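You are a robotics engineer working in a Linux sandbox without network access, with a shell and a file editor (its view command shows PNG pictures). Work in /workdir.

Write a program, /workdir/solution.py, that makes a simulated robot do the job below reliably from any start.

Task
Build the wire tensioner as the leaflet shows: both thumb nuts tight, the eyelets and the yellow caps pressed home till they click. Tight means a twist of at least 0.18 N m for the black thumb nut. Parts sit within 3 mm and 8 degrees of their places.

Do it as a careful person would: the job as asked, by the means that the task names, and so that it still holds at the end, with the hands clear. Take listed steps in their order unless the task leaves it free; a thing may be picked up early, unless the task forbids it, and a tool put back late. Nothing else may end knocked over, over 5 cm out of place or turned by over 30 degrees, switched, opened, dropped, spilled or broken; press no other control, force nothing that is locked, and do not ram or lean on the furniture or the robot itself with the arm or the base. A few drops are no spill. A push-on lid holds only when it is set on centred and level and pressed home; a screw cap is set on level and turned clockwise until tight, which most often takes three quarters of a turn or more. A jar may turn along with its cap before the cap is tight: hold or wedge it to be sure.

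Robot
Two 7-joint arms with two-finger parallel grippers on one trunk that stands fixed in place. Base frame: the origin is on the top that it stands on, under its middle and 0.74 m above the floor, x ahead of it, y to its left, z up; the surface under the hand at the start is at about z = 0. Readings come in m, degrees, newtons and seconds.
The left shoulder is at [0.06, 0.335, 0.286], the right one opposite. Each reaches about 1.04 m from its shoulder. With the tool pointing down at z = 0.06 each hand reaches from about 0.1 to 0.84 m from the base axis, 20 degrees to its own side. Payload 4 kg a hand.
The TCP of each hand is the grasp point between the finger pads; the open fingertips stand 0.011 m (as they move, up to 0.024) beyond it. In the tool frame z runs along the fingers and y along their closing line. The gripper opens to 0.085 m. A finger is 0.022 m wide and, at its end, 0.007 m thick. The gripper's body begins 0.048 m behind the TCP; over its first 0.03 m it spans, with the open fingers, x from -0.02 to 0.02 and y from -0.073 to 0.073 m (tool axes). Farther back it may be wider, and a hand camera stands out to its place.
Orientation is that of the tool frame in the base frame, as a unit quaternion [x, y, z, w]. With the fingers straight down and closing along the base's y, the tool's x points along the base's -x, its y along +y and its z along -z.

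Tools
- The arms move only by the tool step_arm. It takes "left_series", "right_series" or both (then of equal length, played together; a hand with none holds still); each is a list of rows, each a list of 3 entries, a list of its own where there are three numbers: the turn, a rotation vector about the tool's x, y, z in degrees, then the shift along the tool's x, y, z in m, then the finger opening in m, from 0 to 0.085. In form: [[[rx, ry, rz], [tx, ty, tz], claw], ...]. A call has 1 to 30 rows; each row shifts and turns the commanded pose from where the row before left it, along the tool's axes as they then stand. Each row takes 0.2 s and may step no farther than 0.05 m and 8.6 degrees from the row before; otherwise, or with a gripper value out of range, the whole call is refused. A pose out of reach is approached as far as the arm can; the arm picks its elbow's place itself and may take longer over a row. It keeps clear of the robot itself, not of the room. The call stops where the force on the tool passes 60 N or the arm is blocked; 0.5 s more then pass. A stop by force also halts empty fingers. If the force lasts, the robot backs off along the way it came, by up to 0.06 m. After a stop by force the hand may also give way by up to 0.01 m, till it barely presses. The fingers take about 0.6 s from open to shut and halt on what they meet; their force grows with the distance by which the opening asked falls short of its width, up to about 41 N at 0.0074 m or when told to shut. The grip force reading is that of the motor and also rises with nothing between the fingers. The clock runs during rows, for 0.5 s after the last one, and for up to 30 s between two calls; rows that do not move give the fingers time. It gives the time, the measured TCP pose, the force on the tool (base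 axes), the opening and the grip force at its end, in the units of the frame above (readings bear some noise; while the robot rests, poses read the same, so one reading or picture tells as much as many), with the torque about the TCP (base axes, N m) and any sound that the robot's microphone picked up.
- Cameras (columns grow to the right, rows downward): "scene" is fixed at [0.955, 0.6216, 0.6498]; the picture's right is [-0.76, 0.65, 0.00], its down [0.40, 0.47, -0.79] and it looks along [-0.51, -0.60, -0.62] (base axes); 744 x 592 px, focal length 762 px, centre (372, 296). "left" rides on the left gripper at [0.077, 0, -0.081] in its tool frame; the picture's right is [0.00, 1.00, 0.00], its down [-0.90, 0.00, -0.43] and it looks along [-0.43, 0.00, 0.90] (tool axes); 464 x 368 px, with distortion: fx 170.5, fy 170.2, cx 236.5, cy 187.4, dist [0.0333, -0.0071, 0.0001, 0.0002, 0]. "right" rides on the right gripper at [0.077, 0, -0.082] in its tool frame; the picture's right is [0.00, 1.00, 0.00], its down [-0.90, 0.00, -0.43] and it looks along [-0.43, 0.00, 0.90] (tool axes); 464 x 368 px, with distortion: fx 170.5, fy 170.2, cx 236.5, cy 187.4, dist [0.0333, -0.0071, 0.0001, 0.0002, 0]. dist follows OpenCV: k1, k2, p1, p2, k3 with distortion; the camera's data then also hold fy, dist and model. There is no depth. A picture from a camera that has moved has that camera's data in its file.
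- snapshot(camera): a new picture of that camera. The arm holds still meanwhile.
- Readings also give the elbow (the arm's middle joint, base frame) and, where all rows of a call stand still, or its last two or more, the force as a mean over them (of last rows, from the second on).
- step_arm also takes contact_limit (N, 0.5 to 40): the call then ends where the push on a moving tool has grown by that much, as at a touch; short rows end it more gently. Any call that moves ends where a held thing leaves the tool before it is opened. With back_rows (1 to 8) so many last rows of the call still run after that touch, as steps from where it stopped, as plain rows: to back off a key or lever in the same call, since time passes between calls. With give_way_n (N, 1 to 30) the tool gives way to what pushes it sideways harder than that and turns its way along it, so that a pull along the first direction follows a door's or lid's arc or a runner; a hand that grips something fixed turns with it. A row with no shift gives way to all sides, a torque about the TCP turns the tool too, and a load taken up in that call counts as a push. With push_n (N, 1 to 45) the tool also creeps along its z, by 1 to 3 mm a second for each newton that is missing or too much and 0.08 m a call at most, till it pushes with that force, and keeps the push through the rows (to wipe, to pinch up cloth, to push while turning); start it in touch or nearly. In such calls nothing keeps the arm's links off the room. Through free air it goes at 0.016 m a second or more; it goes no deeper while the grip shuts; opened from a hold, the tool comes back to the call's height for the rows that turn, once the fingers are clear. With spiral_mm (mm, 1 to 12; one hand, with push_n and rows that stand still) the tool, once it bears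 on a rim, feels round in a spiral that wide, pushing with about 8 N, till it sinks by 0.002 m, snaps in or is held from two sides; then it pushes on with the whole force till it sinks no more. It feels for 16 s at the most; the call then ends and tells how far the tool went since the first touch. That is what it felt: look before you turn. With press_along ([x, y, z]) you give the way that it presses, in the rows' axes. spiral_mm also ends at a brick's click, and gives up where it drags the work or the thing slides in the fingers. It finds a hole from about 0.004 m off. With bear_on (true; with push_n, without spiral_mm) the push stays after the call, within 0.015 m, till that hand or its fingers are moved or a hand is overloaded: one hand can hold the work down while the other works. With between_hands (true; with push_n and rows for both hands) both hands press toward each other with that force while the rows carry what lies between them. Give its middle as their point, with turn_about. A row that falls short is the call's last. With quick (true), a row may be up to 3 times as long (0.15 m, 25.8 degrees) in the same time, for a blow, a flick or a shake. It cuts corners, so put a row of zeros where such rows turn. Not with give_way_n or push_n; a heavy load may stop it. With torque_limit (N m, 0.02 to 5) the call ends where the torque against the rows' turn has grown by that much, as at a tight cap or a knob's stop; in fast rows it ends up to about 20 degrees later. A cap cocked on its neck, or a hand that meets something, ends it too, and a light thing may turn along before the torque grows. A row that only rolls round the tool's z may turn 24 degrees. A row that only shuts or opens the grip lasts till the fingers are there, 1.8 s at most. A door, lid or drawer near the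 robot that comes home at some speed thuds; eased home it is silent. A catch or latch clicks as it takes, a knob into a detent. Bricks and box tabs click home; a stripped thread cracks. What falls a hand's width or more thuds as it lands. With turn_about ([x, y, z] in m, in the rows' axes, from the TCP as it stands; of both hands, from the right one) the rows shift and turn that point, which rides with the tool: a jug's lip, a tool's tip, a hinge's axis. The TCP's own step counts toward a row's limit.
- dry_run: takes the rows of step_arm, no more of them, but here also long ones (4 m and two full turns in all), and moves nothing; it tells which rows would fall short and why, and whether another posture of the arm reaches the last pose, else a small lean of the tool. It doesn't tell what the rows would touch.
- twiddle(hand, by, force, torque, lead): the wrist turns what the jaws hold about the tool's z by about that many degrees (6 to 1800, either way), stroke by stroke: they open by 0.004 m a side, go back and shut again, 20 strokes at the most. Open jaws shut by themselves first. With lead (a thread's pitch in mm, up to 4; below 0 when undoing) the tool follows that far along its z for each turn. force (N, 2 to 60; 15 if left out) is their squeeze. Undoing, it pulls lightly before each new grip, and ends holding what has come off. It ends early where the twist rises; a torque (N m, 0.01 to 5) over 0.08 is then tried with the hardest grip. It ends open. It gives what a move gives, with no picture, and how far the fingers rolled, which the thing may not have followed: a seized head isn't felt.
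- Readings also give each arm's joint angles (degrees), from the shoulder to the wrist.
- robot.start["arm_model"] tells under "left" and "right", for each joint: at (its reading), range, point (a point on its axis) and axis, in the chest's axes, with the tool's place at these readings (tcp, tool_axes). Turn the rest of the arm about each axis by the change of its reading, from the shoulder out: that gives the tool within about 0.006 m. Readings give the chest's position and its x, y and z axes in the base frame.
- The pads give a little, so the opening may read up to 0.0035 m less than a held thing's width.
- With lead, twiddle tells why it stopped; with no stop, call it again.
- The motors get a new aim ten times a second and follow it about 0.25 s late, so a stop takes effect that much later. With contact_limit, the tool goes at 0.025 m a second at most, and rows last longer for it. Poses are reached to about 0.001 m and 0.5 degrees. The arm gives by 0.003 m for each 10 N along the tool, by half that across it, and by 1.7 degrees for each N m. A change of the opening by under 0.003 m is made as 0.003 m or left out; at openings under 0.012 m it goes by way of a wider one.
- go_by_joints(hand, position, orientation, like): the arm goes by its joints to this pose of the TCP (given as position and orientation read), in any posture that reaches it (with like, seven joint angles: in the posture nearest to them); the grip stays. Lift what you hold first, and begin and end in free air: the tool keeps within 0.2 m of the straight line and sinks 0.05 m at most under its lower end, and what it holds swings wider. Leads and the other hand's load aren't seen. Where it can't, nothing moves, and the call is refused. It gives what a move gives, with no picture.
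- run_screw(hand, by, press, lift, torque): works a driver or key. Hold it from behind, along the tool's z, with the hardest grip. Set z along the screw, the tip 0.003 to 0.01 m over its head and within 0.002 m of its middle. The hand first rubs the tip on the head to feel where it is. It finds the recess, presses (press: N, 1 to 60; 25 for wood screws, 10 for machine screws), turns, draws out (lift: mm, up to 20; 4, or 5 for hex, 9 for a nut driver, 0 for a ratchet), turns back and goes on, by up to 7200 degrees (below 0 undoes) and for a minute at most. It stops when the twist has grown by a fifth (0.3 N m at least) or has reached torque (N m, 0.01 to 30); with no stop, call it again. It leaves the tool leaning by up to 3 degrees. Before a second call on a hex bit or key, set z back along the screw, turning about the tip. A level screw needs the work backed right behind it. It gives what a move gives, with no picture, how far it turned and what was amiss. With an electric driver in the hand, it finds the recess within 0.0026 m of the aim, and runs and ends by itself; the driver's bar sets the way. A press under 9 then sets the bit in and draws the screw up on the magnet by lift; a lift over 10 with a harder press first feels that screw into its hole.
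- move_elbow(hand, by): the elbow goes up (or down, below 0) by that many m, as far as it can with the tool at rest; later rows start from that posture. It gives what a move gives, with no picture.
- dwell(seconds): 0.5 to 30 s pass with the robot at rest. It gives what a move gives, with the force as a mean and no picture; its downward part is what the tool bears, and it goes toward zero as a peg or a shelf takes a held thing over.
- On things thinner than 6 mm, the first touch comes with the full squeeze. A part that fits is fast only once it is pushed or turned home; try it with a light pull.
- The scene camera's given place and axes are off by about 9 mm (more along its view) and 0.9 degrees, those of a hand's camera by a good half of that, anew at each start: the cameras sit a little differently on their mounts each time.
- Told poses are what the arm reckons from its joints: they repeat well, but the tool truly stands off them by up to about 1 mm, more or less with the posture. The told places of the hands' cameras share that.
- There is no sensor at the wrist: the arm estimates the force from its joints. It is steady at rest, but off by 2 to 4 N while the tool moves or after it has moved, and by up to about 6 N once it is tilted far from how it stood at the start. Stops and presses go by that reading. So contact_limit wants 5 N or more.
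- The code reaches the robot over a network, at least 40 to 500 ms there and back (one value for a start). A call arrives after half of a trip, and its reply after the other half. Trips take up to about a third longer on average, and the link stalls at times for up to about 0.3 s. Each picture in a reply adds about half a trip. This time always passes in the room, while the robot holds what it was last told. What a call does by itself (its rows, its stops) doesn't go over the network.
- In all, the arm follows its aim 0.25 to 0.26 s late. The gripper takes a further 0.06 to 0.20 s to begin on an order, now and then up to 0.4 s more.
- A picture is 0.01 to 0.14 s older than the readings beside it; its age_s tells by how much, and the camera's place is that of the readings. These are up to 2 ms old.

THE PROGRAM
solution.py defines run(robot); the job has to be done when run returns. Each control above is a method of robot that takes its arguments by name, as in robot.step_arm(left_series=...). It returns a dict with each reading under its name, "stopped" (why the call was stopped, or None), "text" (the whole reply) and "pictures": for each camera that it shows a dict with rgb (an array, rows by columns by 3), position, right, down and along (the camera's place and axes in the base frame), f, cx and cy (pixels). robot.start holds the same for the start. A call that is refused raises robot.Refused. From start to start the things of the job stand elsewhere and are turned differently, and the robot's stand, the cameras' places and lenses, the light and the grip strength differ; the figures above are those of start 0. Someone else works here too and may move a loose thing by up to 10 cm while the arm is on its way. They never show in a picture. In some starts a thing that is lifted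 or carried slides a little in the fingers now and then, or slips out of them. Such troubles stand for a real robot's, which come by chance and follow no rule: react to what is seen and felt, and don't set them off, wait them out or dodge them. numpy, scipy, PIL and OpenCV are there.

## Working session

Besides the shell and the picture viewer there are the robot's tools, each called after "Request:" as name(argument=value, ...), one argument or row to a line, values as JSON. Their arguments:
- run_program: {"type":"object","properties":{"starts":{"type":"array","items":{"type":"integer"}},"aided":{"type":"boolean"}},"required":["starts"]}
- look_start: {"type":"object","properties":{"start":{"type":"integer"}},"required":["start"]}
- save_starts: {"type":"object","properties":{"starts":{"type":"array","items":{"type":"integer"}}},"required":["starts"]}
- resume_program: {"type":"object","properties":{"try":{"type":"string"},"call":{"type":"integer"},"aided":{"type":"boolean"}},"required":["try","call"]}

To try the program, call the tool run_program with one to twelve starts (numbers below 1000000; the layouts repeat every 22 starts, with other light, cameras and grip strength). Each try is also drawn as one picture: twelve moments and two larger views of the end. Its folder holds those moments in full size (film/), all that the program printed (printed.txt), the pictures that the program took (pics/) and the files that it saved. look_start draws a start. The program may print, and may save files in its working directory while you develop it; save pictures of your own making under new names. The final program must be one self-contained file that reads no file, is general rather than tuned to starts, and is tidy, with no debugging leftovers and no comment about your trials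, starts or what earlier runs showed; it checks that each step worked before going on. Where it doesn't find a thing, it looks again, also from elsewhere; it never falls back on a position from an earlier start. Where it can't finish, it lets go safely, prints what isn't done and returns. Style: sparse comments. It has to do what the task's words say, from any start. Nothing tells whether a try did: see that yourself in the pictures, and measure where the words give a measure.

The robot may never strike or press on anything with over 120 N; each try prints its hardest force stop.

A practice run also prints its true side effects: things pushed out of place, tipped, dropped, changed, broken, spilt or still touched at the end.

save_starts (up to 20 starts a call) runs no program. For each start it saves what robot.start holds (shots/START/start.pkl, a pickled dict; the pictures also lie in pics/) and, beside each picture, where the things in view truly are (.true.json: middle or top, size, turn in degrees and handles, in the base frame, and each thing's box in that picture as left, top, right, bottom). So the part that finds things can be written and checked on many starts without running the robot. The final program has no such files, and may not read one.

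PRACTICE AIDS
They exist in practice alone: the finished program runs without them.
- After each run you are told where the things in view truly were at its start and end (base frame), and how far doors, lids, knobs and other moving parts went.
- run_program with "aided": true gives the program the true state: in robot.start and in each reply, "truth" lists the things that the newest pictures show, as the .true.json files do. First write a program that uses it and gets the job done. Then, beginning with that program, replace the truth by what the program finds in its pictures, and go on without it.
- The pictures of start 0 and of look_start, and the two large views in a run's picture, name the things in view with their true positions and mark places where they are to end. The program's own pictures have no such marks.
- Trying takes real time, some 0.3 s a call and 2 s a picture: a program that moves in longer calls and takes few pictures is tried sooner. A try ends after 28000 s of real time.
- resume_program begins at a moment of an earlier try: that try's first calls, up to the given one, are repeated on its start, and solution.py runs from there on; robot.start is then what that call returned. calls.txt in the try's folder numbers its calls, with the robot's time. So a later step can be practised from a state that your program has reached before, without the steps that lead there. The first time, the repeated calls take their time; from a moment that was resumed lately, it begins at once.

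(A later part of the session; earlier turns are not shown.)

```bash
cd /workdir && cat src/b_vision.py
```

```text
# ---------------------------------------------------------------- vision

class View:
    """One picture with its camera, sorted into table, plate, coloured things and black, grey or white ones.
    `mount` corrects the camera's told place."""

    def __init__(self, picture, mount=None):
        self.image = np.asarray(picture['rgb'], np.float32)
        self.told = frame_from(picture['position'], [picture['right'], picture['down'], picture['along']])
        self.focal = np.array([picture['f'], picture.get('fy', picture['f'])])
        self.centre = np.array([picture['cx'], picture['cy']])
        self.lens = np.array(picture.get('dist', np.zeros(5)), float)
        self.size = np.array(self.image.shape[1::-1])
        self.remount(np.zeros(6) if mount is None else mount)
        r, g, b = cv2.split(cv2.GaussianBlur(self.image, (0, 0), .6))
        ground = (np.maximum(g, b) - r) / (np.maximum(g, b) + 10) > .2
        self.green, self.blue = ground & (g > b), ground & (b > 1.2 * g)
        self.warm = ~ground & ((r - g > .12 * r + 8) | (g - b > .35 * g + 15) | (r - g > 18) & (b > g + 4))
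        self.plain = ~ground & ~self.warm

    def remount(self, mount):
        self.pose = self.told @ nudge(mount)
        self.eye = self.pose[:3, 3]

    def project(self, points, pose=None):
        local = carry(inv(self.pose if pose is None else pose), points)
        x, y = np.moveaxis(local[..., :2] / np.maximum(local[..., 2:], 1e-6), -1, 0)
        k1, k2, p1, p2 = self.lens[:4]
        r2 = x * x + y * y
        radial = 1 + k1 * r2 + k2 * r2 * r2
        bent = np.stack([x * radial + 2 * p1 * x * y + p2 * (r2 + 2 * x * x),
                         y * radial + p1 * (r2 + 2 * y * y) + 2 * p2 * x * y], -1)
        return np.where(r2[..., None] < 4.5, bent * self.focal + self.centre, -1e4)

    def shows(self, pixels, border=2):
        return ((pixels > border) & (pixels < self.size - 1 - border)).all(-1)

    def on_plane(self, pixels, z):
        matrix = np.array([[self.focal[0], 0, self.centre[0]], [0, self.focal[1], self.centre[1]], [0, 0, 1]])
        flat = cv2.undistortPoints(np.asarray(pixels, float).reshape(-1, 1, 2), matrix, self.lens)[:, 0]
        rays = np.c_[flat, np.ones(len(flat))] @ self.pose[:3, :3].T
        return self.eye + rays * (z - self.eye[2]) / np.minimum(rays[:, 2:], -1e-3)

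    def read(self, image, points):
        """The image's values where the points appear, and whether they do."""
        pixels = self.project(points)
        column, row = np.clip(pixels.round().astype(int), 0, self.size - 1).T
        return image[row, column], self.shows(pixels)

    def edges(self, outline, pose, reach, any_tone=False):
        """For each outline sample in view: its point, the edge found across it, the edge's normal, a weight."""
        normals = outline[:, 3:6] @ pose[:3, :3].T
        facing = ((self.eye - carry(pose, outline[:, :3])) * normals).sum(1) > 0
        local = outline[:, :3] - np.outer(facing * outline[:, 6], (0, 0, 1))
        points = carry(pose, local)
        pixels = self.project(points)
        along = self.project(points + 1e-4 * np.cross(pose[:3, 2], normals)) - pixels
        across = along[:, ::-1] * (1, -1) / (norm(along, axis=1, keepdims=True) + 1e-12)
        across *= np.sign(((self.project(points + 1e-4 * normals) - pixels) * across).sum(1, keepdims=True))
        offsets = np.arange(-reach - 1.5, reach + 1.51, .25)
        lines = (pixels[:, None] + offsets[:, None] * across[:, None]).astype(np.float32)
        profile = cv2.remap(self.image, lines[..., 0], lines[..., 1], cv2.INTER_CUBIC)
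        steps = profile[:, :-8] - profile[:, 8:]
        steps = norm(steps, axis=2) if any_tone else (steps * outline[:, None, 7:]).sum(2)
        peak = steps.argmax(1)
        inner = np.clip(peak, 2, steps.shape[1] - 3)
        before, at, after = (steps[np.arange(len(steps)), inner + k] for k in (-2, 0, 2))
        offset = offsets[4:-4][inner] + .25 * (before - after) / np.minimum(before - 2 * at + after, -1e-6)
        weight = (peak == inner) * (at > 14) * np.where(facing & (outline[:, 6] > 0), .5, 1.)
        seen = self.shows(pixels, reach + 2)
        return local[seen], (pixels + offset[:, None] * across)[seen], across[seen], weight[seen]


def fit(views, outline, pose, reaches, free=(0, 1, 5), calibrate=False, any_tone=False):
    """Slides and turns `pose` in its own plane till the outline lies on the pictures' edges.
    Returns the pose, the share of the outline that was found there and, if asked, the cameras' mount."""
    free = list(free) + (list(range(6, 12)) if calibrate else [])
    state = np.zeros(12)
    stiffness = np.array([30, 30, 30, 3, 3, 3] * 2)[free]

    def misfit(values):
        placed = pose @ nudge(values[:6])
        if calibrate:
            for view in views:
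                view.remount(values[6:])
        return np.concatenate([((view.project(carry(placed, points)) - found) * across).sum(1)
                               for view, (points, found, across, _) in zip(views, edges)])

    for reach in reaches:
        edges = [view.edges(outline, pose @ nudge(state[:6]), reach, any_tone) for view in views]
        weight = np.concatenate([edge[3] for edge in edges])
        errors = misfit(state)
        slopes = np.array([(misfit(state + 1e-5 * np.eye(12)[k]) - errors) / 1e-5 for k in free])
        change = np.zeros(len(free))
        for _ in range(6):
            pull = slopes * weight / (1 + ((errors + change @ slopes) / max(.3, reach / 3 - .3)) ** 2)
            change = -np.linalg.solve(pull @ slopes.T + np.diag(stiffness ** 2), pull @ errors)
        state[free] += change
        errors = misfit(state)
    support = ((weight > 0) & (abs(errors) < .7)).sum() / max(len(weight), len(outline) / 2)
    return (pose @ nudge(state[:6]), support) + ((state[6:],) if calibrate else ())


def best_match(views, tests, layers, turns):
    """Tries a flat pose everywhere on the table. `tests` gives two masks of a view; a layer is (height, points,
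    evidence), where `evidence` turns the numbers of views that pass each test at a place into a score."""
    cell, pad = 8 * MM, 48
    xs, ys = np.arange(-.4, 1.4, cell), np.arange(-.9, .9, cell)
    x, y = grid(xs, ys)
    counts = {height: np.zeros((2, len(x)), np.float32) for height, _, _ in layers}
    for view in views:
        masks = np.dstack(tests(view))
        for height in counts:
            values, seen = view.read(masks, np.c_[x, y, np.full(len(x), height)])
            counts[height] += values.T * seen
    maps = [np.pad(evidence(*counts[height]).astype(np.float32).reshape(len(ys), -1), pad)
            for height, _, evidence in layers]
    best_score, best_pose = -np.inf, None
    for yaw in turns:
        score = 0
        for layer, (_, points, _) in zip(maps, layers):
            for i, j in (points @ frame(yaw=yaw)[:2, :2].T / cell).round().astype(int) + pad:
                score = score + layer[j:j + len(ys), i:i + len(xs)]
        k = score.argmax()
        if score.flat[k] > best_score:
            best_score, best_pose = score.flat[k], frame(x[k], y[k], 0, yaw)
    return best_pose, best_score / sum(len(points) for _, points, _ in layers)


def patch(xs, ys):
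    return np.c_[tuple(grid(xs, ys))] * MM


ON_PLATE = patch(np.linspace(-138, 138, 10), np.linspace(-63, 63, 5))
OFF_PLATE = np.vstack([patch(np.linspace(-140, 140, 10), [-88, 88]), patch([-163, 163], np.linspace(-65, 65, 5))])


def find_plate(views):
    """The plate's rough pose, up to half a turn, or None."""
    layers = [(PLATE_TOP, ON_PLATE, lambda green, blue: np.sign(blue - green)),
              (PLATE_TOP, OFF_PLATE, lambda green, blue: np.sign(green - blue))]
    pose, score = best_match(views, lambda view: (view.green, view.blue), layers, np.arange(0, 180, 3))
    return pose if score > .25 else None


def plate_has_left(view, plate):
    wrong = right = 0
    for points, own, other in ((ON_PLATE, view.blue, view.green), (OFF_PLATE, view.green, view.blue)):
        points = carry(plate, np.c_[points, np.full(len(points), PLATE_TOP)])
        values, seen = view.read(np.dstack([own, other]), points)
        counts = values[seen & (norm(points - view.eye, axis=1) < .45)].sum(0)
        right, wrong = right + counts[0], wrong + counts[1]
    return wrong > 3 + .06 * right


def find_leaflet(views):
    """The middle of the stand's front edge, x pointing to its back, or None. No ray through its face
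    can have reached the table, and the table shows in front of it and on both sides."""
    def tests(view):
        blue = cv2.blur(view.blue.astype(np.float32), (25, 25))
        light = view.image[..., 2] > 90
        paper = cv2.blur((view.plain & light).astype(np.float32), (25, 25))
        return view.green | view.blue & (paper < .03), light & (paper > .1) & (blue > .02)

    half, slope = LEAFLET_WIDTH / 2, np.radians(LEAFLET_SLOPE)
    across = np.linspace(12 - half, half - 12, 12)
    layers = [(0., patch([-12, -30], across), lambda free, printed: np.sign(free) - .3)]
    for up in (12, 60, 140, 220):
        back, height = up * np.cos(slope), round(up * np.sin(slope)) * MM
        layers += [(height, patch([back], across), lambda free, printed: np.where(free, -2, np.sign(printed))),
                   (height, patch([back - 8, back + 8], [-half - 14, half + 14]), lambda free, printed: np.sign(free))]
    pose, score = best_match(views, tests, layers, np.arange(0, 360, 4))
    if score < .3:
        return None
    edge = rim(block(5, 0, 10, LEAFLET_WIDTH - 40, 0, 0), LIGHT, 60)
    near = [view for view in views if gap(view.pose, pose) < .7]
    return fit(near, edge[edge[:, 3] < 0], pose, (10, 6, 3, 2), (0, 5))[0] if near else pose


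@dataclass(eq=False)
class Thing:
    """A loose part, or with no kind anything else that lies on the table."""
    kind: str
    colour: str
    pose: np.ndarray
    prisms: list
    seen_from: float
    whiteness: float
    support: float = 0.
    felt: bool = False
    doubt: float = 0.

    def covers(self, other):
        inside = distance_to([(self.pose, self.prisms, 0)], raised(other.pose, 4 * MM)[:3, 3]) < 0
        return gap(self.pose, other.pose) < 16 * MM or inside and self.colour == other.colour

    def merge(self, new):
        """Keeps the better of two sightings."""
        if (new.seen_from < max(1.15 * self.seen_from, .3) if new.kind or not self.kind
                else new.seen_from < min(.8 * self.seen_from, .25)) or new.kind and not self.kind:
            if not (self.felt and new.kind in LOOKALIKE):
                self.kind, self.prisms = new.kind, new.prisms
            self.colour, self.pose, self.seen_from, self.support = new.colour, new.pose, new.seen_from, new.support
        self.whiteness = min(self.whiteness, new.whiteness)
        return self


def colour_name(pixels):
    chroma = pixels[:, 0] - pixels[:, 1:].min(1)
    r, g, b = pixels[chroma >= np.median(chroma)].mean(0)
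    hue = (g - b) / max(r - b, 1)
    return 'yellow' if hue > .62 else 'orange' if hue > .22 else 'red' if g < .55 * r else 'pink'


def identify(view, colour, whiteness, contour, ground):
    """The thing that a blob shows, by the outline that fits it best."""
    corners = view.on_plane(contour, ground + 6 * MM)[:, :2]
    (x, y), sides, angle = cv2.minAreaRect((corners / MM).astype(np.float32))
    pose = frame(x * MM, y * MM, ground, angle)
    away = gap(pose, view.pose)
    if away > .75 or view.eye[2] < .4 * away:
        return None
    blur = 3 * away / view.focal[0] / MM
    slant = norm(pose[:2, 3] - view.eye[:2]) / view.eye[2]
    best = Thing(None, colour, pose, [block(0, 0, *sides, 0, 22 if max(sides) > 70 else 14)], away, whiteness)
    for name, kind in KINDS.items():
        spread = blur + slant * kind.height / MM
        if (kind.colour != colour or name == 'pad' or colour == 'plain' and (name == 'nut') != (whiteness < .38)
                or not .7 * kind.length - blur < max(sides) < 1.25 * kind.length + spread
                or not .7 * kind.width - blur < min(sides) < 1.3 * kind.width + spread):
            continue
        for yaw in [0] if kind.is_round else range(0, 360, 30 if name == 'eyelet' else 90):
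            start = frame(*pose[:3, 3], yaw + angle * (not kind.is_round)) @ frame(4 * MM * (name == 'eyelet'))
            placed, support = fit([view], kind.outline, start, (4, 3, 2, 1.5), (0, 1) if kind.is_round else (0, 1, 5))
            if support > max(best.support, .5 if colour == 'plain' else .15) and gap(placed, start) < 12 * MM:
                best = Thing(name, colour, placed, kind.prisms, away, whiteness, support)
    if best.kind is None and not (min(sides) > 10 + blur and max(sides) < 190):
        return None
    return best


def sight(view, ground_at):
    """All things that stand out whole against the table or the plate."""
    table = np.median(view.image[view.green][:, 1]) if view.green.any() else 140.
    near_warm = cv2.dilate(view.warm.astype(np.uint8), np.ones((3, 3), np.uint8)) > 0
    things = []
    for family, mask in (('warm', view.warm), ('plain', view.plain & ~near_warm)):
        contours, tree = cv2.findContours(mask.astype(np.uint8), cv2.RETR_CCOMP, cv2.CHAIN_APPROX_NONE)
        for contour, links in zip(contours, tree[0] if contours else ()):
            if links[3] >= 0 or not 8 <= len(contour) < 900 or not view.shows(contour).all():
                continue
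            blob = cv2.drawContours(np.zeros(mask.shape, np.uint8), [contour], 0, 1, -1)
            ring = cv2.dilate(blob, np.ones((11, 11), np.uint8)) > cv2.dilate(blob, np.ones((5, 5), np.uint8))
            ground = ground_at(view.on_plane(contour.mean(0), PLATE_TOP)[0])
            around = view.green | view.blue if ground else view.green
            if around[ring].mean() < .4:
                continue
            pixels = view.image[(blob > 0) & mask]
            whiteness = np.percentile(pixels[:, 0], 70) / min(255, 1.7 * table)
            colour = colour_name(pixels) if family == 'warm' else family
            things.append(identify(view, colour, whiteness, contour, ground))
    return [thing for thing in things if thing]
```

```bash
cd /workdir && cat src/c_arm.py src/d_bench.py
```

```text
# ---------------------------------------------------------------- the arms

class Chain:
    """An arm's joints (radians), from the robot's own description of them. Works on whole arrays of postures."""
    MIDDLE = np.radians([0, 45, 0, 80, 0, 0, 0])
    LEEWAY = np.radians([135, 70, 90, 61, 115, 110, 156])

    def __init__(self, model, chest):
        self.zero = np.radians(model['at'])
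        self.limits = np.radians(model['range']).T
        self.points = carry(chest, np.array(model['point']))
        self.axes = np.array(model['axis']) @ chest[:3, :3].T
        self.axes /= norm(self.axes, axis=1, keepdims=True)
        self.crosses = np.array([np.cross(np.eye(3), axis) for axis in self.axes])
        self.tool = chest @ frame_from(model['tcp'], model['tool_axes'])
        self.shoulder = self.points[1]
        limbs = np.diff([*self.points[1::2], self.tool[:3, 3]], axis=0)
        self.lengths = norm(limbs, axis=1)
        self.signs = np.ones(7)
        self.signs[::2] = np.sign((self.axes[::2] * np.vstack([(0, 0, 1), limbs])).sum(1))
        self.flange = self.tool[:3, :3]
        for axis, angle in zip('zyzyzyz', self.zero * self.signs):
            self.flange = Rotation.from_euler(axis, -angle).as_matrix() @ self.flange

    def forward(self, q):
        """The tool's pose, and each joint's point and axis."""
        T = np.tile(np.eye(4), (len(q), 1, 1))
        points, axes = np.empty((2, len(q), 7, 3))
        for i, cross in enumerate(self.crosses):
            angle = (q[:, i] - self.zero[i])[:, None, None]
            points[:, i], axes[:, i] = T[:, :3, :3] @ self.points[i] + T[:, :3, 3], T[:, :3, :3] @ self.axes[i]
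            T[:, :3, :3] = T[:, :3, :3] @ (np.eye(3) + np.sin(angle) * cross + (1 - np.cos(angle)) * cross @ cross)
            T[:, :3, 3] = points[:, i] - T[:, :3, :3] @ self.points[i]
        return T @ self.tool, points, axes

    def settle(self, q, goals, rounds=4):
        """The least change of the postures that reaches the poses; NaN where it doesn't."""
        for _ in range(rounds):
            T, points, axes = self.forward(q)
            rotation = Rotation.from_matrix(goals[..., :3, :3] @ T[:, :3, :3].transpose(0, 2, 1)).as_rotvec()
            error = np.c_[goals[..., :3, 3] - T[:, :3, 3], rotation]
            slopes = np.dstack([np.cross(axes, T[:, None, :3, 3] - points), axes])
            change = slopes @ np.linalg.solve(slopes.transpose(0, 2, 1) @ slopes + 1e-5 * np.eye(6), error[..., None])
            q = q + change[..., 0].clip(-.4, .4)
        return np.where(norm(error, axis=1, keepdims=True) < 3e-3, q, np.nan)

    def posture(self, goals):
        """The postures with the elbow up."""
        upper, fore, hand = self.lengths
        x, y, z = (goals[:, :3, 3] - hand * goals[:, :3, 2] - self.shoulder).T
        bend = np.arccos(np.clip((x * x + y * y + z * z - upper ** 2 - fore ** 2) / (2 * upper * fore), -1, .99))
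        lean = np.arctan2(np.hypot(x, y), z) - np.arctan2(fore * np.sin(bend), upper + fore * np.cos(bend))
        swing = np.arctan2(y, x)
        forearm = Rotation.from_euler('ZY', np.c_[swing, lean + bend]).as_matrix()
        W = forearm.transpose(0, 2, 1) @ goals[:, :3, :3] @ self.flange.T
        side = np.where(W[:, 0, 2] < 0, -1, 1)
        wrist = np.c_[np.arctan2(side * W[:, 1, 2], side * W[:, 0, 2]), side * np.arccos(W[:, 2, 2].clip(-1, 1)),
                      np.arctan2(side * W[:, 2, 1], -side * W[:, 2, 0])]
        return self.settle(np.c_[swing, lean, 0 * swing, bend, wrist] * self.signs, goals)

    def strain(self, q):
        """How awkward each posture is; infinite near a joint's end."""
        used = abs(q - self.MIDDLE) / self.LEEWAY
        strain = (used ** 4).sum(1) + .5 * used[:, 6] ** 2 + np.exp(-(q[:, 5] / .4) ** 2)
        return np.where((used < 1).all(1), strain, np.inf)

    def follow(self, q, poses):
        """The postures through which the robot takes the arm along the poses, or None where it can't."""
        trail = [q]
        for pose in poses:
            q = self.settle(q[None], pose, 3)[0]
            if not (abs(q) < np.maximum(self.limits[1] - .06, abs(trail[-1]) + .002)).all():
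                return None
            trail.append(q)
        return np.array(trail[1:])

    def spheres(self, q, hand):
        """Centres and radii of spheres that cover the hand and the limbs."""
        T, points, _ = self.forward(q)
        shoulder, elbow, wrist = points[:, 1:2], points[:, 3:4], points[:, 5:6]
        upper, fore = np.linspace(.35, 1, 5)[:, None], np.linspace(.2, 1, 5)[:, None]
        centres = np.hstack([carry(T, hand[:, :3]), shoulder + upper * (elbow - shoulder), elbow + fore * (wrist - elbow)])
        return centres, np.r_[hand[:, 3], [.065] * 5, [.056] * 5]

    def solids(self, q):
        T, points, _ = self.forward(q[None])
        solids = [(T[0], [cylinder(0, 0, 48, -360, -130), block(24, 0, 160, 150, -190, 25)], 20 * MM)]
        for start, (x, y, z), length in zip(points[0, 1::2], np.diff(points[0, 1::2], axis=0), self.lengths):
            limb = frame(*start, *np.degrees([np.arctan2(y, x), np.arctan2(np.hypot(x, y), z)]))
            solids.append((limb, [cylinder(0, 0, 55, -45, length / MM + 50)], 15 * MM))
        return solids


def hand_spheres(opening):
    """Rows of x, y, z and radius in the tool's frame."""
    half, tip = opening / 2 / MM, tip_length(opening) / MM
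    side = ([(x, half + 3.5, tip - 3.5, 3.5) for x in (-8, 0, 8)]
            + [(x, half + 7, tip - z, 7) for x in (-5, 5) for z in (12, 22, 32)]
            + [(x, half + 15, tip - 46, 14) for x in (-7, 7)]
            + [(0, 32 + half / 2, -52, 22), (0, 50, -80, 25), (42, 20, -165, 38)])
    middle = [(0, 0, -68, 24), (-36, 0, -97, 27), (0, 0, -112, 44), (50, 0, -100, 24), (84, 0, -95, 28),
              (0, 0, -160, 51), (0, 0, -210, 51), (0, 0, -260, 51)]
    return np.vstack([side, np.multiply(side, (1, -1, 1, 1)), middle]) * MM


def line(start, goal, stride=40 * MM):
    rotation = turn(start, goal)
    count = int(np.ceil(max(gap(start, goal) / stride, norm(rotation) / 7.5, 1)))
    shift = start[:3, :3].T @ (goal[:3, 3] - start[:3, 3])
    return [start @ nudge(np.r_[shift, np.radians(rotation)] * k / count) for k in range(1, count + 1)]


@dataclass
class Load:
    """A part in the hand: its pose in the tool's frame, and where the camera saw it when it was taken."""
    kind: str
    grip: Grip
    pose: np.ndarray
    opening: float
    sighted: tuple = None


class Arm:
    def __init__(self, robot, side):
        self.robot, self.side = robot, side
        start = robot.start
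        self.chain = Chain(start['arm_model'][side], frame_from(start['chest position'], start['chest axes']))
        self.mount = np.zeros(6)
        self.load = self.parking = None
        self.clicked = False
        self.read(start)
        self.claw = min(self.opening, .085)
        self.first_view = View(start['pictures'][side])
        self.camera = inv(self.pose) @ self.first_view.told

    def read(self, reply):
        self.pose = frame_from(reply[self.side + '_position'],
                               Rotation.from_quat(reply[self.side + '_orientation']).as_matrix().T)
        self.joints = np.radians(reply[self.side + '_joint angles'])
        self.push, self.opening = reply[self.side + '_ft_force'][2], reply[self.side + '_opening']
        self.stopped = reply.get('stopped')
        heard = ' '.join(text for text in reply.get('text', '').splitlines() if text.startswith('heard'))
        if 'snap' in heard or 'pop' in heard:
            self.clicked = heard.rfind('snap') > heard.rfind('pop')

    def call(self, control, **arguments):
        try:
            reply = getattr(self.robot, control)(**arguments)
        except self.robot.Refused as refusal:
            raise Retry(f'{control} was refused: {refusal}') from None
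        self.read(reply)
        return reply

    def view(self):
        return View(self.robot.snapshot(camera=self.side)['pictures'][self.side], self.mount)

    def rows(self, poses):
        """Rows from the measured pose on, so that each move also mends what the last one missed."""
        return [[turn(a, b).round(5).tolist(), (inv(a) @ b)[:3, 3].round(7).tolist(), self.claw]
                for a, b in zip([self.pose, *poses], poses)]

    def play(self, poses, **options):
        rows = self.rows(poses)
        for first in range(0, len(rows), 30):
            self.call('step_arm', **{self.side + '_series': rows[first:first + 30]}, **options)
            if self.stopped:
                break
        if self.load and self.opening < .6 * self.load.opening:
            raise Retry(f'the {self.load.kind} slipped out of the fingers')

    def allows(self, poses):
        rows = self.rows(poses[::-(len(poses) // 31 + 1)][::-1])
        return 'short' not in self.robot.dry_run(**{self.side + '_series': rows})['text']

    def is_at(self, goal):
        return gap(self.pose, goal) < 2.5 * MM and norm(turn(self.pose, goal)) < 1.5

    def move(self, goal):
        self.play(line(self.pose, goal))
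        if self.stopped or not self.is_at(goal):
            raise Retry(f'the {self.side} hand did not get there: {self.stopped or "out of reach"}')

    def feel(self, goal):
        """Goes slowly toward the goal, as far as the first touch."""
        self.play(line(self.pose, goal, 3 * MM), contact_limit=6)

    def search(self):
        """Feels round for a hole below."""
        self.play([self.pose] * 5, push_n=8, spiral_mm=3, press_along=(-self.pose[2, :3]).tolist())

    def press(self):
        """Pushes down till something clicks home, then eases off without pulling."""
        start, idle, asked = self.pose, self.push, 0.
        while not self.clicked and self.push - idle < 48 and asked < 24 * MM:
            self.play([raised(self.pose, -2 * MM)])
            if self.stopped:
                return
            asked += 2 * MM
        bend = asked - (start[2, 3] - self.pose[2, 3])
        self.play([raised(self.pose, max(bend - MM, 0))])

    def set_claw(self, claw):
        self.claw = claw
        self.play([self.pose])

    def let_go(self):
        opening, self.load = self.load.grip.opening, None
        self.set_claw(opening)

    def hand(self):
        """Spheres round the hand and what it holds."""
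        if not self.load:
            return hand_spheres(max(self.opening, self.claw))
        kind = KINDS[self.load.kind]
        points = kind.outline[::3, :3] * (1, 1, .5)
        radii = np.full(len(points), kind.height / 2 + 2 * MM)
        return np.vstack([hand_spheres(self.load.grip.width), np.c_[carry(self.load.pose, points), radii]])

    def lift_elbow(self):
        upright = self.chain.posture(self.pose[None])[0]
        elbows = self.chain.forward(np.array([self.joints, upright]))[1][:, 3]
        if norm(elbows[0] - elbows[1]) > .07:
            self.call('move_elbow', hand=self.side, by=.2)

    def unwind(self):
        """Takes the usual posture where the arm stands twisted round its shoulder."""
        upright = self.chain.posture(self.pose[None])[0]
        upright[6] = np.clip(upright[6] + 2 * np.pi * np.round((self.joints[6] - upright[6]) / 2 / np.pi), -2.7, 2.7)
        if np.isfinite(upright).all() and abs(self.joints - upright)[:6].max() > np.radians(70):
            goal = self.chain.forward(upright[None])[0][0]
            self.call('go_by_joints', hand=self.side, position=goal[:3, 3].tolist(), like=np.degrees(upright).tolist(),
                      orientation=Rotation.from_matrix(goal[:3, :3]).as_quat().tolist())

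    def path(self, postures):
        """Tool poses, a row apart, as the joints go straight from one posture to the next."""
        poses = []
        for a, b in zip(postures, postures[1:]):
            fine = self.chain.forward(np.linspace(a, b, 300))[0]
            fine[:, 2, 3] = np.maximum(fine[:, 2, 3], np.linspace(fine[0, 2, 3], fine[-1, 2, 3], 300))
            rows = np.cumsum(np.maximum(gap(fine[:-1], fine[1:]) / .04, norm(turn(fine[:-1], fine[1:]), axis=1) / 7))
            marks = np.linspace(0, rows[-1], int(rows[-1]) + 2)[1:]
            poses += poses[-1:] + list(fine[1:][np.searchsorted(rows, marks - 1e-9)])
        return poses


# ---------------------------------------------------------------- what is known of the table

ARM_BASES = np.array([(.06, .335), (.06, -.335)])
ROBOT = [(frame(), [cylinder(0, 0, 48, 0, 110), block(-22, 0, 176, 60, 82, 108)], 6 * MM),
         (frame(-.015, 0, .1, pitch=-15.7), [cylinder(0, 0, 26, 0, 650)], 15 * MM),
         (frame(), [cylinder(*base / MM, 47, 0, 300) for base in ARM_BASES], 12 * MM)]


class Bench:
    def __init__(self):
        self.plate = self.leaflet = None
        self.lever = LEVER_SEAT
        self.things, self.fitted = [], []
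        x, y = grid(np.arange(-.2, 1.08, .025), np.arange(-.7, .71, .025))
        self.cells = np.c_[x, y, 0 * x]
        self.unseen = np.ones(len(x))
        self.bare = np.zeros(len(x), bool)
        self.footholds = list(ARM_BASES)

    def seat(self, step):
        base = self.plate @ self.lever if step.on_lever else self.plate
        return base @ (self.lever if step.kind == 'lever' else step.seat)

    def fixtures(self):
        """The robot's own body, the leaflet and the wall behind it."""
        if self.leaflet is None:
            return ROBOT
        face = self.leaflet @ frame(pitch=-LEAFLET_SLOPE)
        wall = frame(yaw=90 * round(yaw_of(self.leaflet) / 90))
        wall = wall @ frame(max(self.leaflet[:2, 3] @ wall[:2, 0] + LEAFLET_DEPTH * MM, (ARM_BASES @ wall[:2, 0]).max() + .11))
        return ROBOT + [(face, [block(LEAFLET_FACE / 2, 0, LEAFLET_FACE, LEAFLET_WIDTH + 40, -5, 0)], 12 * MM),
                        (self.leaflet, [block(LEAFLET_DEPTH / 2, 0, LEAFLET_DEPTH, LEAFLET_WIDTH + 40, 0, 4)], 8 * MM),
                        (wall, [block(1000, 0, 2000, 6000, -100, 3000)], 10 * MM)]

    def solids(self, without=None):
        solids = [(thing.pose, thing.prisms, MM + .008 * thing.seen_from) for thing in self.things if thing is not without]
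        if self.plate is not None:
            solids += [(frame(*self.plate[:2, 3], 0, yaw_of(self.plate)), PLATE, .5 * MM)]
            solids += [(self.seat(step), KINDS[step.kind].prisms, 0) for step in self.fitted]
        return solids + self.fixtures()

    def ground_at(self, point):
        on_plate = self.plate is not None and distance_to([(self.plate, PLATE[:1], 0)], point) < 3 * MM
        return PLATE_TOP if on_plate else 0.

    def is_loose(self, thing, view):
        """Whether a sighting is neither of the plate's own nor of the robot's."""
        if distance_to(self.fixtures(), thing.pose[:3, 3]) < 0:
            return False
        if thing.pose[2, 3] < PLATE_TOP / 2:
            return True
        middle = raised(thing.pose, thing.prisms[0][6] / 2)[:3, 3]
        ray = np.linspace(middle, view.eye, 120)
        return thing.kind is not None and all(
            distance_to([(self.seat(step), KINDS[step.kind].prisms, 0)], ray).min() > 2 * MM
            for step in self.fitted if KINDS[step.kind].colour == thing.colour)

    def note(self, view, held=None):
        """Brings the list of things up to date; returns those that the picture shows."""
        shown = []
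        for new in sight(view, self.ground_at):
            if not self.is_loose(new, view) or held and new.colour == KINDS[held].colour:
                continue
            same = [old for old in self.things if old not in shown and old.covers(new)]
            if same:
                new = min(same, key=lambda old: gap(old.pose, new.pose)).merge(new)
            else:
                self.things.append(new)
            shown.append(new)

        def bare(points, size):
            empty = cv2.erode((view.green | view.blue).astype(np.uint8), np.ones((size, size), np.uint8))
            values, seen = view.read(empty, points)
            near = norm(points - view.eye, axis=1) < min(.55, 1.9 * view.eye[2])
            return (values > 0) & seen & near, seen & near

        empty, seen = bare(self.cells, 11)
        self.unseen *= np.where(empty, 0, np.where(seen, .6, 1))
        self.bare |= empty
        if self.things:
            gone = bare(np.array([raised(thing.pose, 5 * MM)[:3, 3] for thing in self.things]), 7)[0]
            self.things = [thing for thing, left in zip(self.things, gone) if thing in shown or not left]
        self.sort_lookalikes()
        return shown

    def wanted(self, kind):
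        return sum(step.kind == kind and step not in self.fitted for step in STEPS)

    def of_kind(self, kind):
        return [thing for thing in self.things if thing.kind == kind]

    def sort_lookalikes(self):
        """Steel looks darker than a pad from some side or other; the grip tells for sure."""
        unsure = sorted((thing for thing in self.things if thing.kind in LOOKALIKE and not thing.felt),
                        key=lambda thing: thing.whiteness)
        discs = self.wanted('disc') - sum(thing.felt for thing in self.of_kind('disc'))
        pads = self.wanted('pad') - sum(thing.felt for thing in self.of_kind('pad'))
        for i, thing in enumerate(unsure):
            whole = len(unsure) >= discs + pads or min(discs, pads) <= 0
            thing.kind = 'disc' if (i < discs if whole else thing.whiteness < .9) else 'pad'
            thing.prisms = KINDS[thing.kind].prisms

    def lies_free(self, thing):
        feet = carry(thing.pose, KINDS[thing.kind].outline[:, :3] * (1, 1, 0))
        return thing.support > .55 and distance_to(self.solids(thing)[:-len(self.fixtures())], feet).min() > 0

    def free_spots(self, radius):
        """Places seen bare, with that much room, between things that are known to stand on the table."""
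        cells = self.cells[self.bare]
        cells = cells[Delaunay(self.footholds).find_simplex(cells[:, :2]) >= 0]
        room = distance_to(self.solids(), cells + (0, 0, 5 * MM))
        return cells[room > min(radius, room.max() - 10 * MM)]
```

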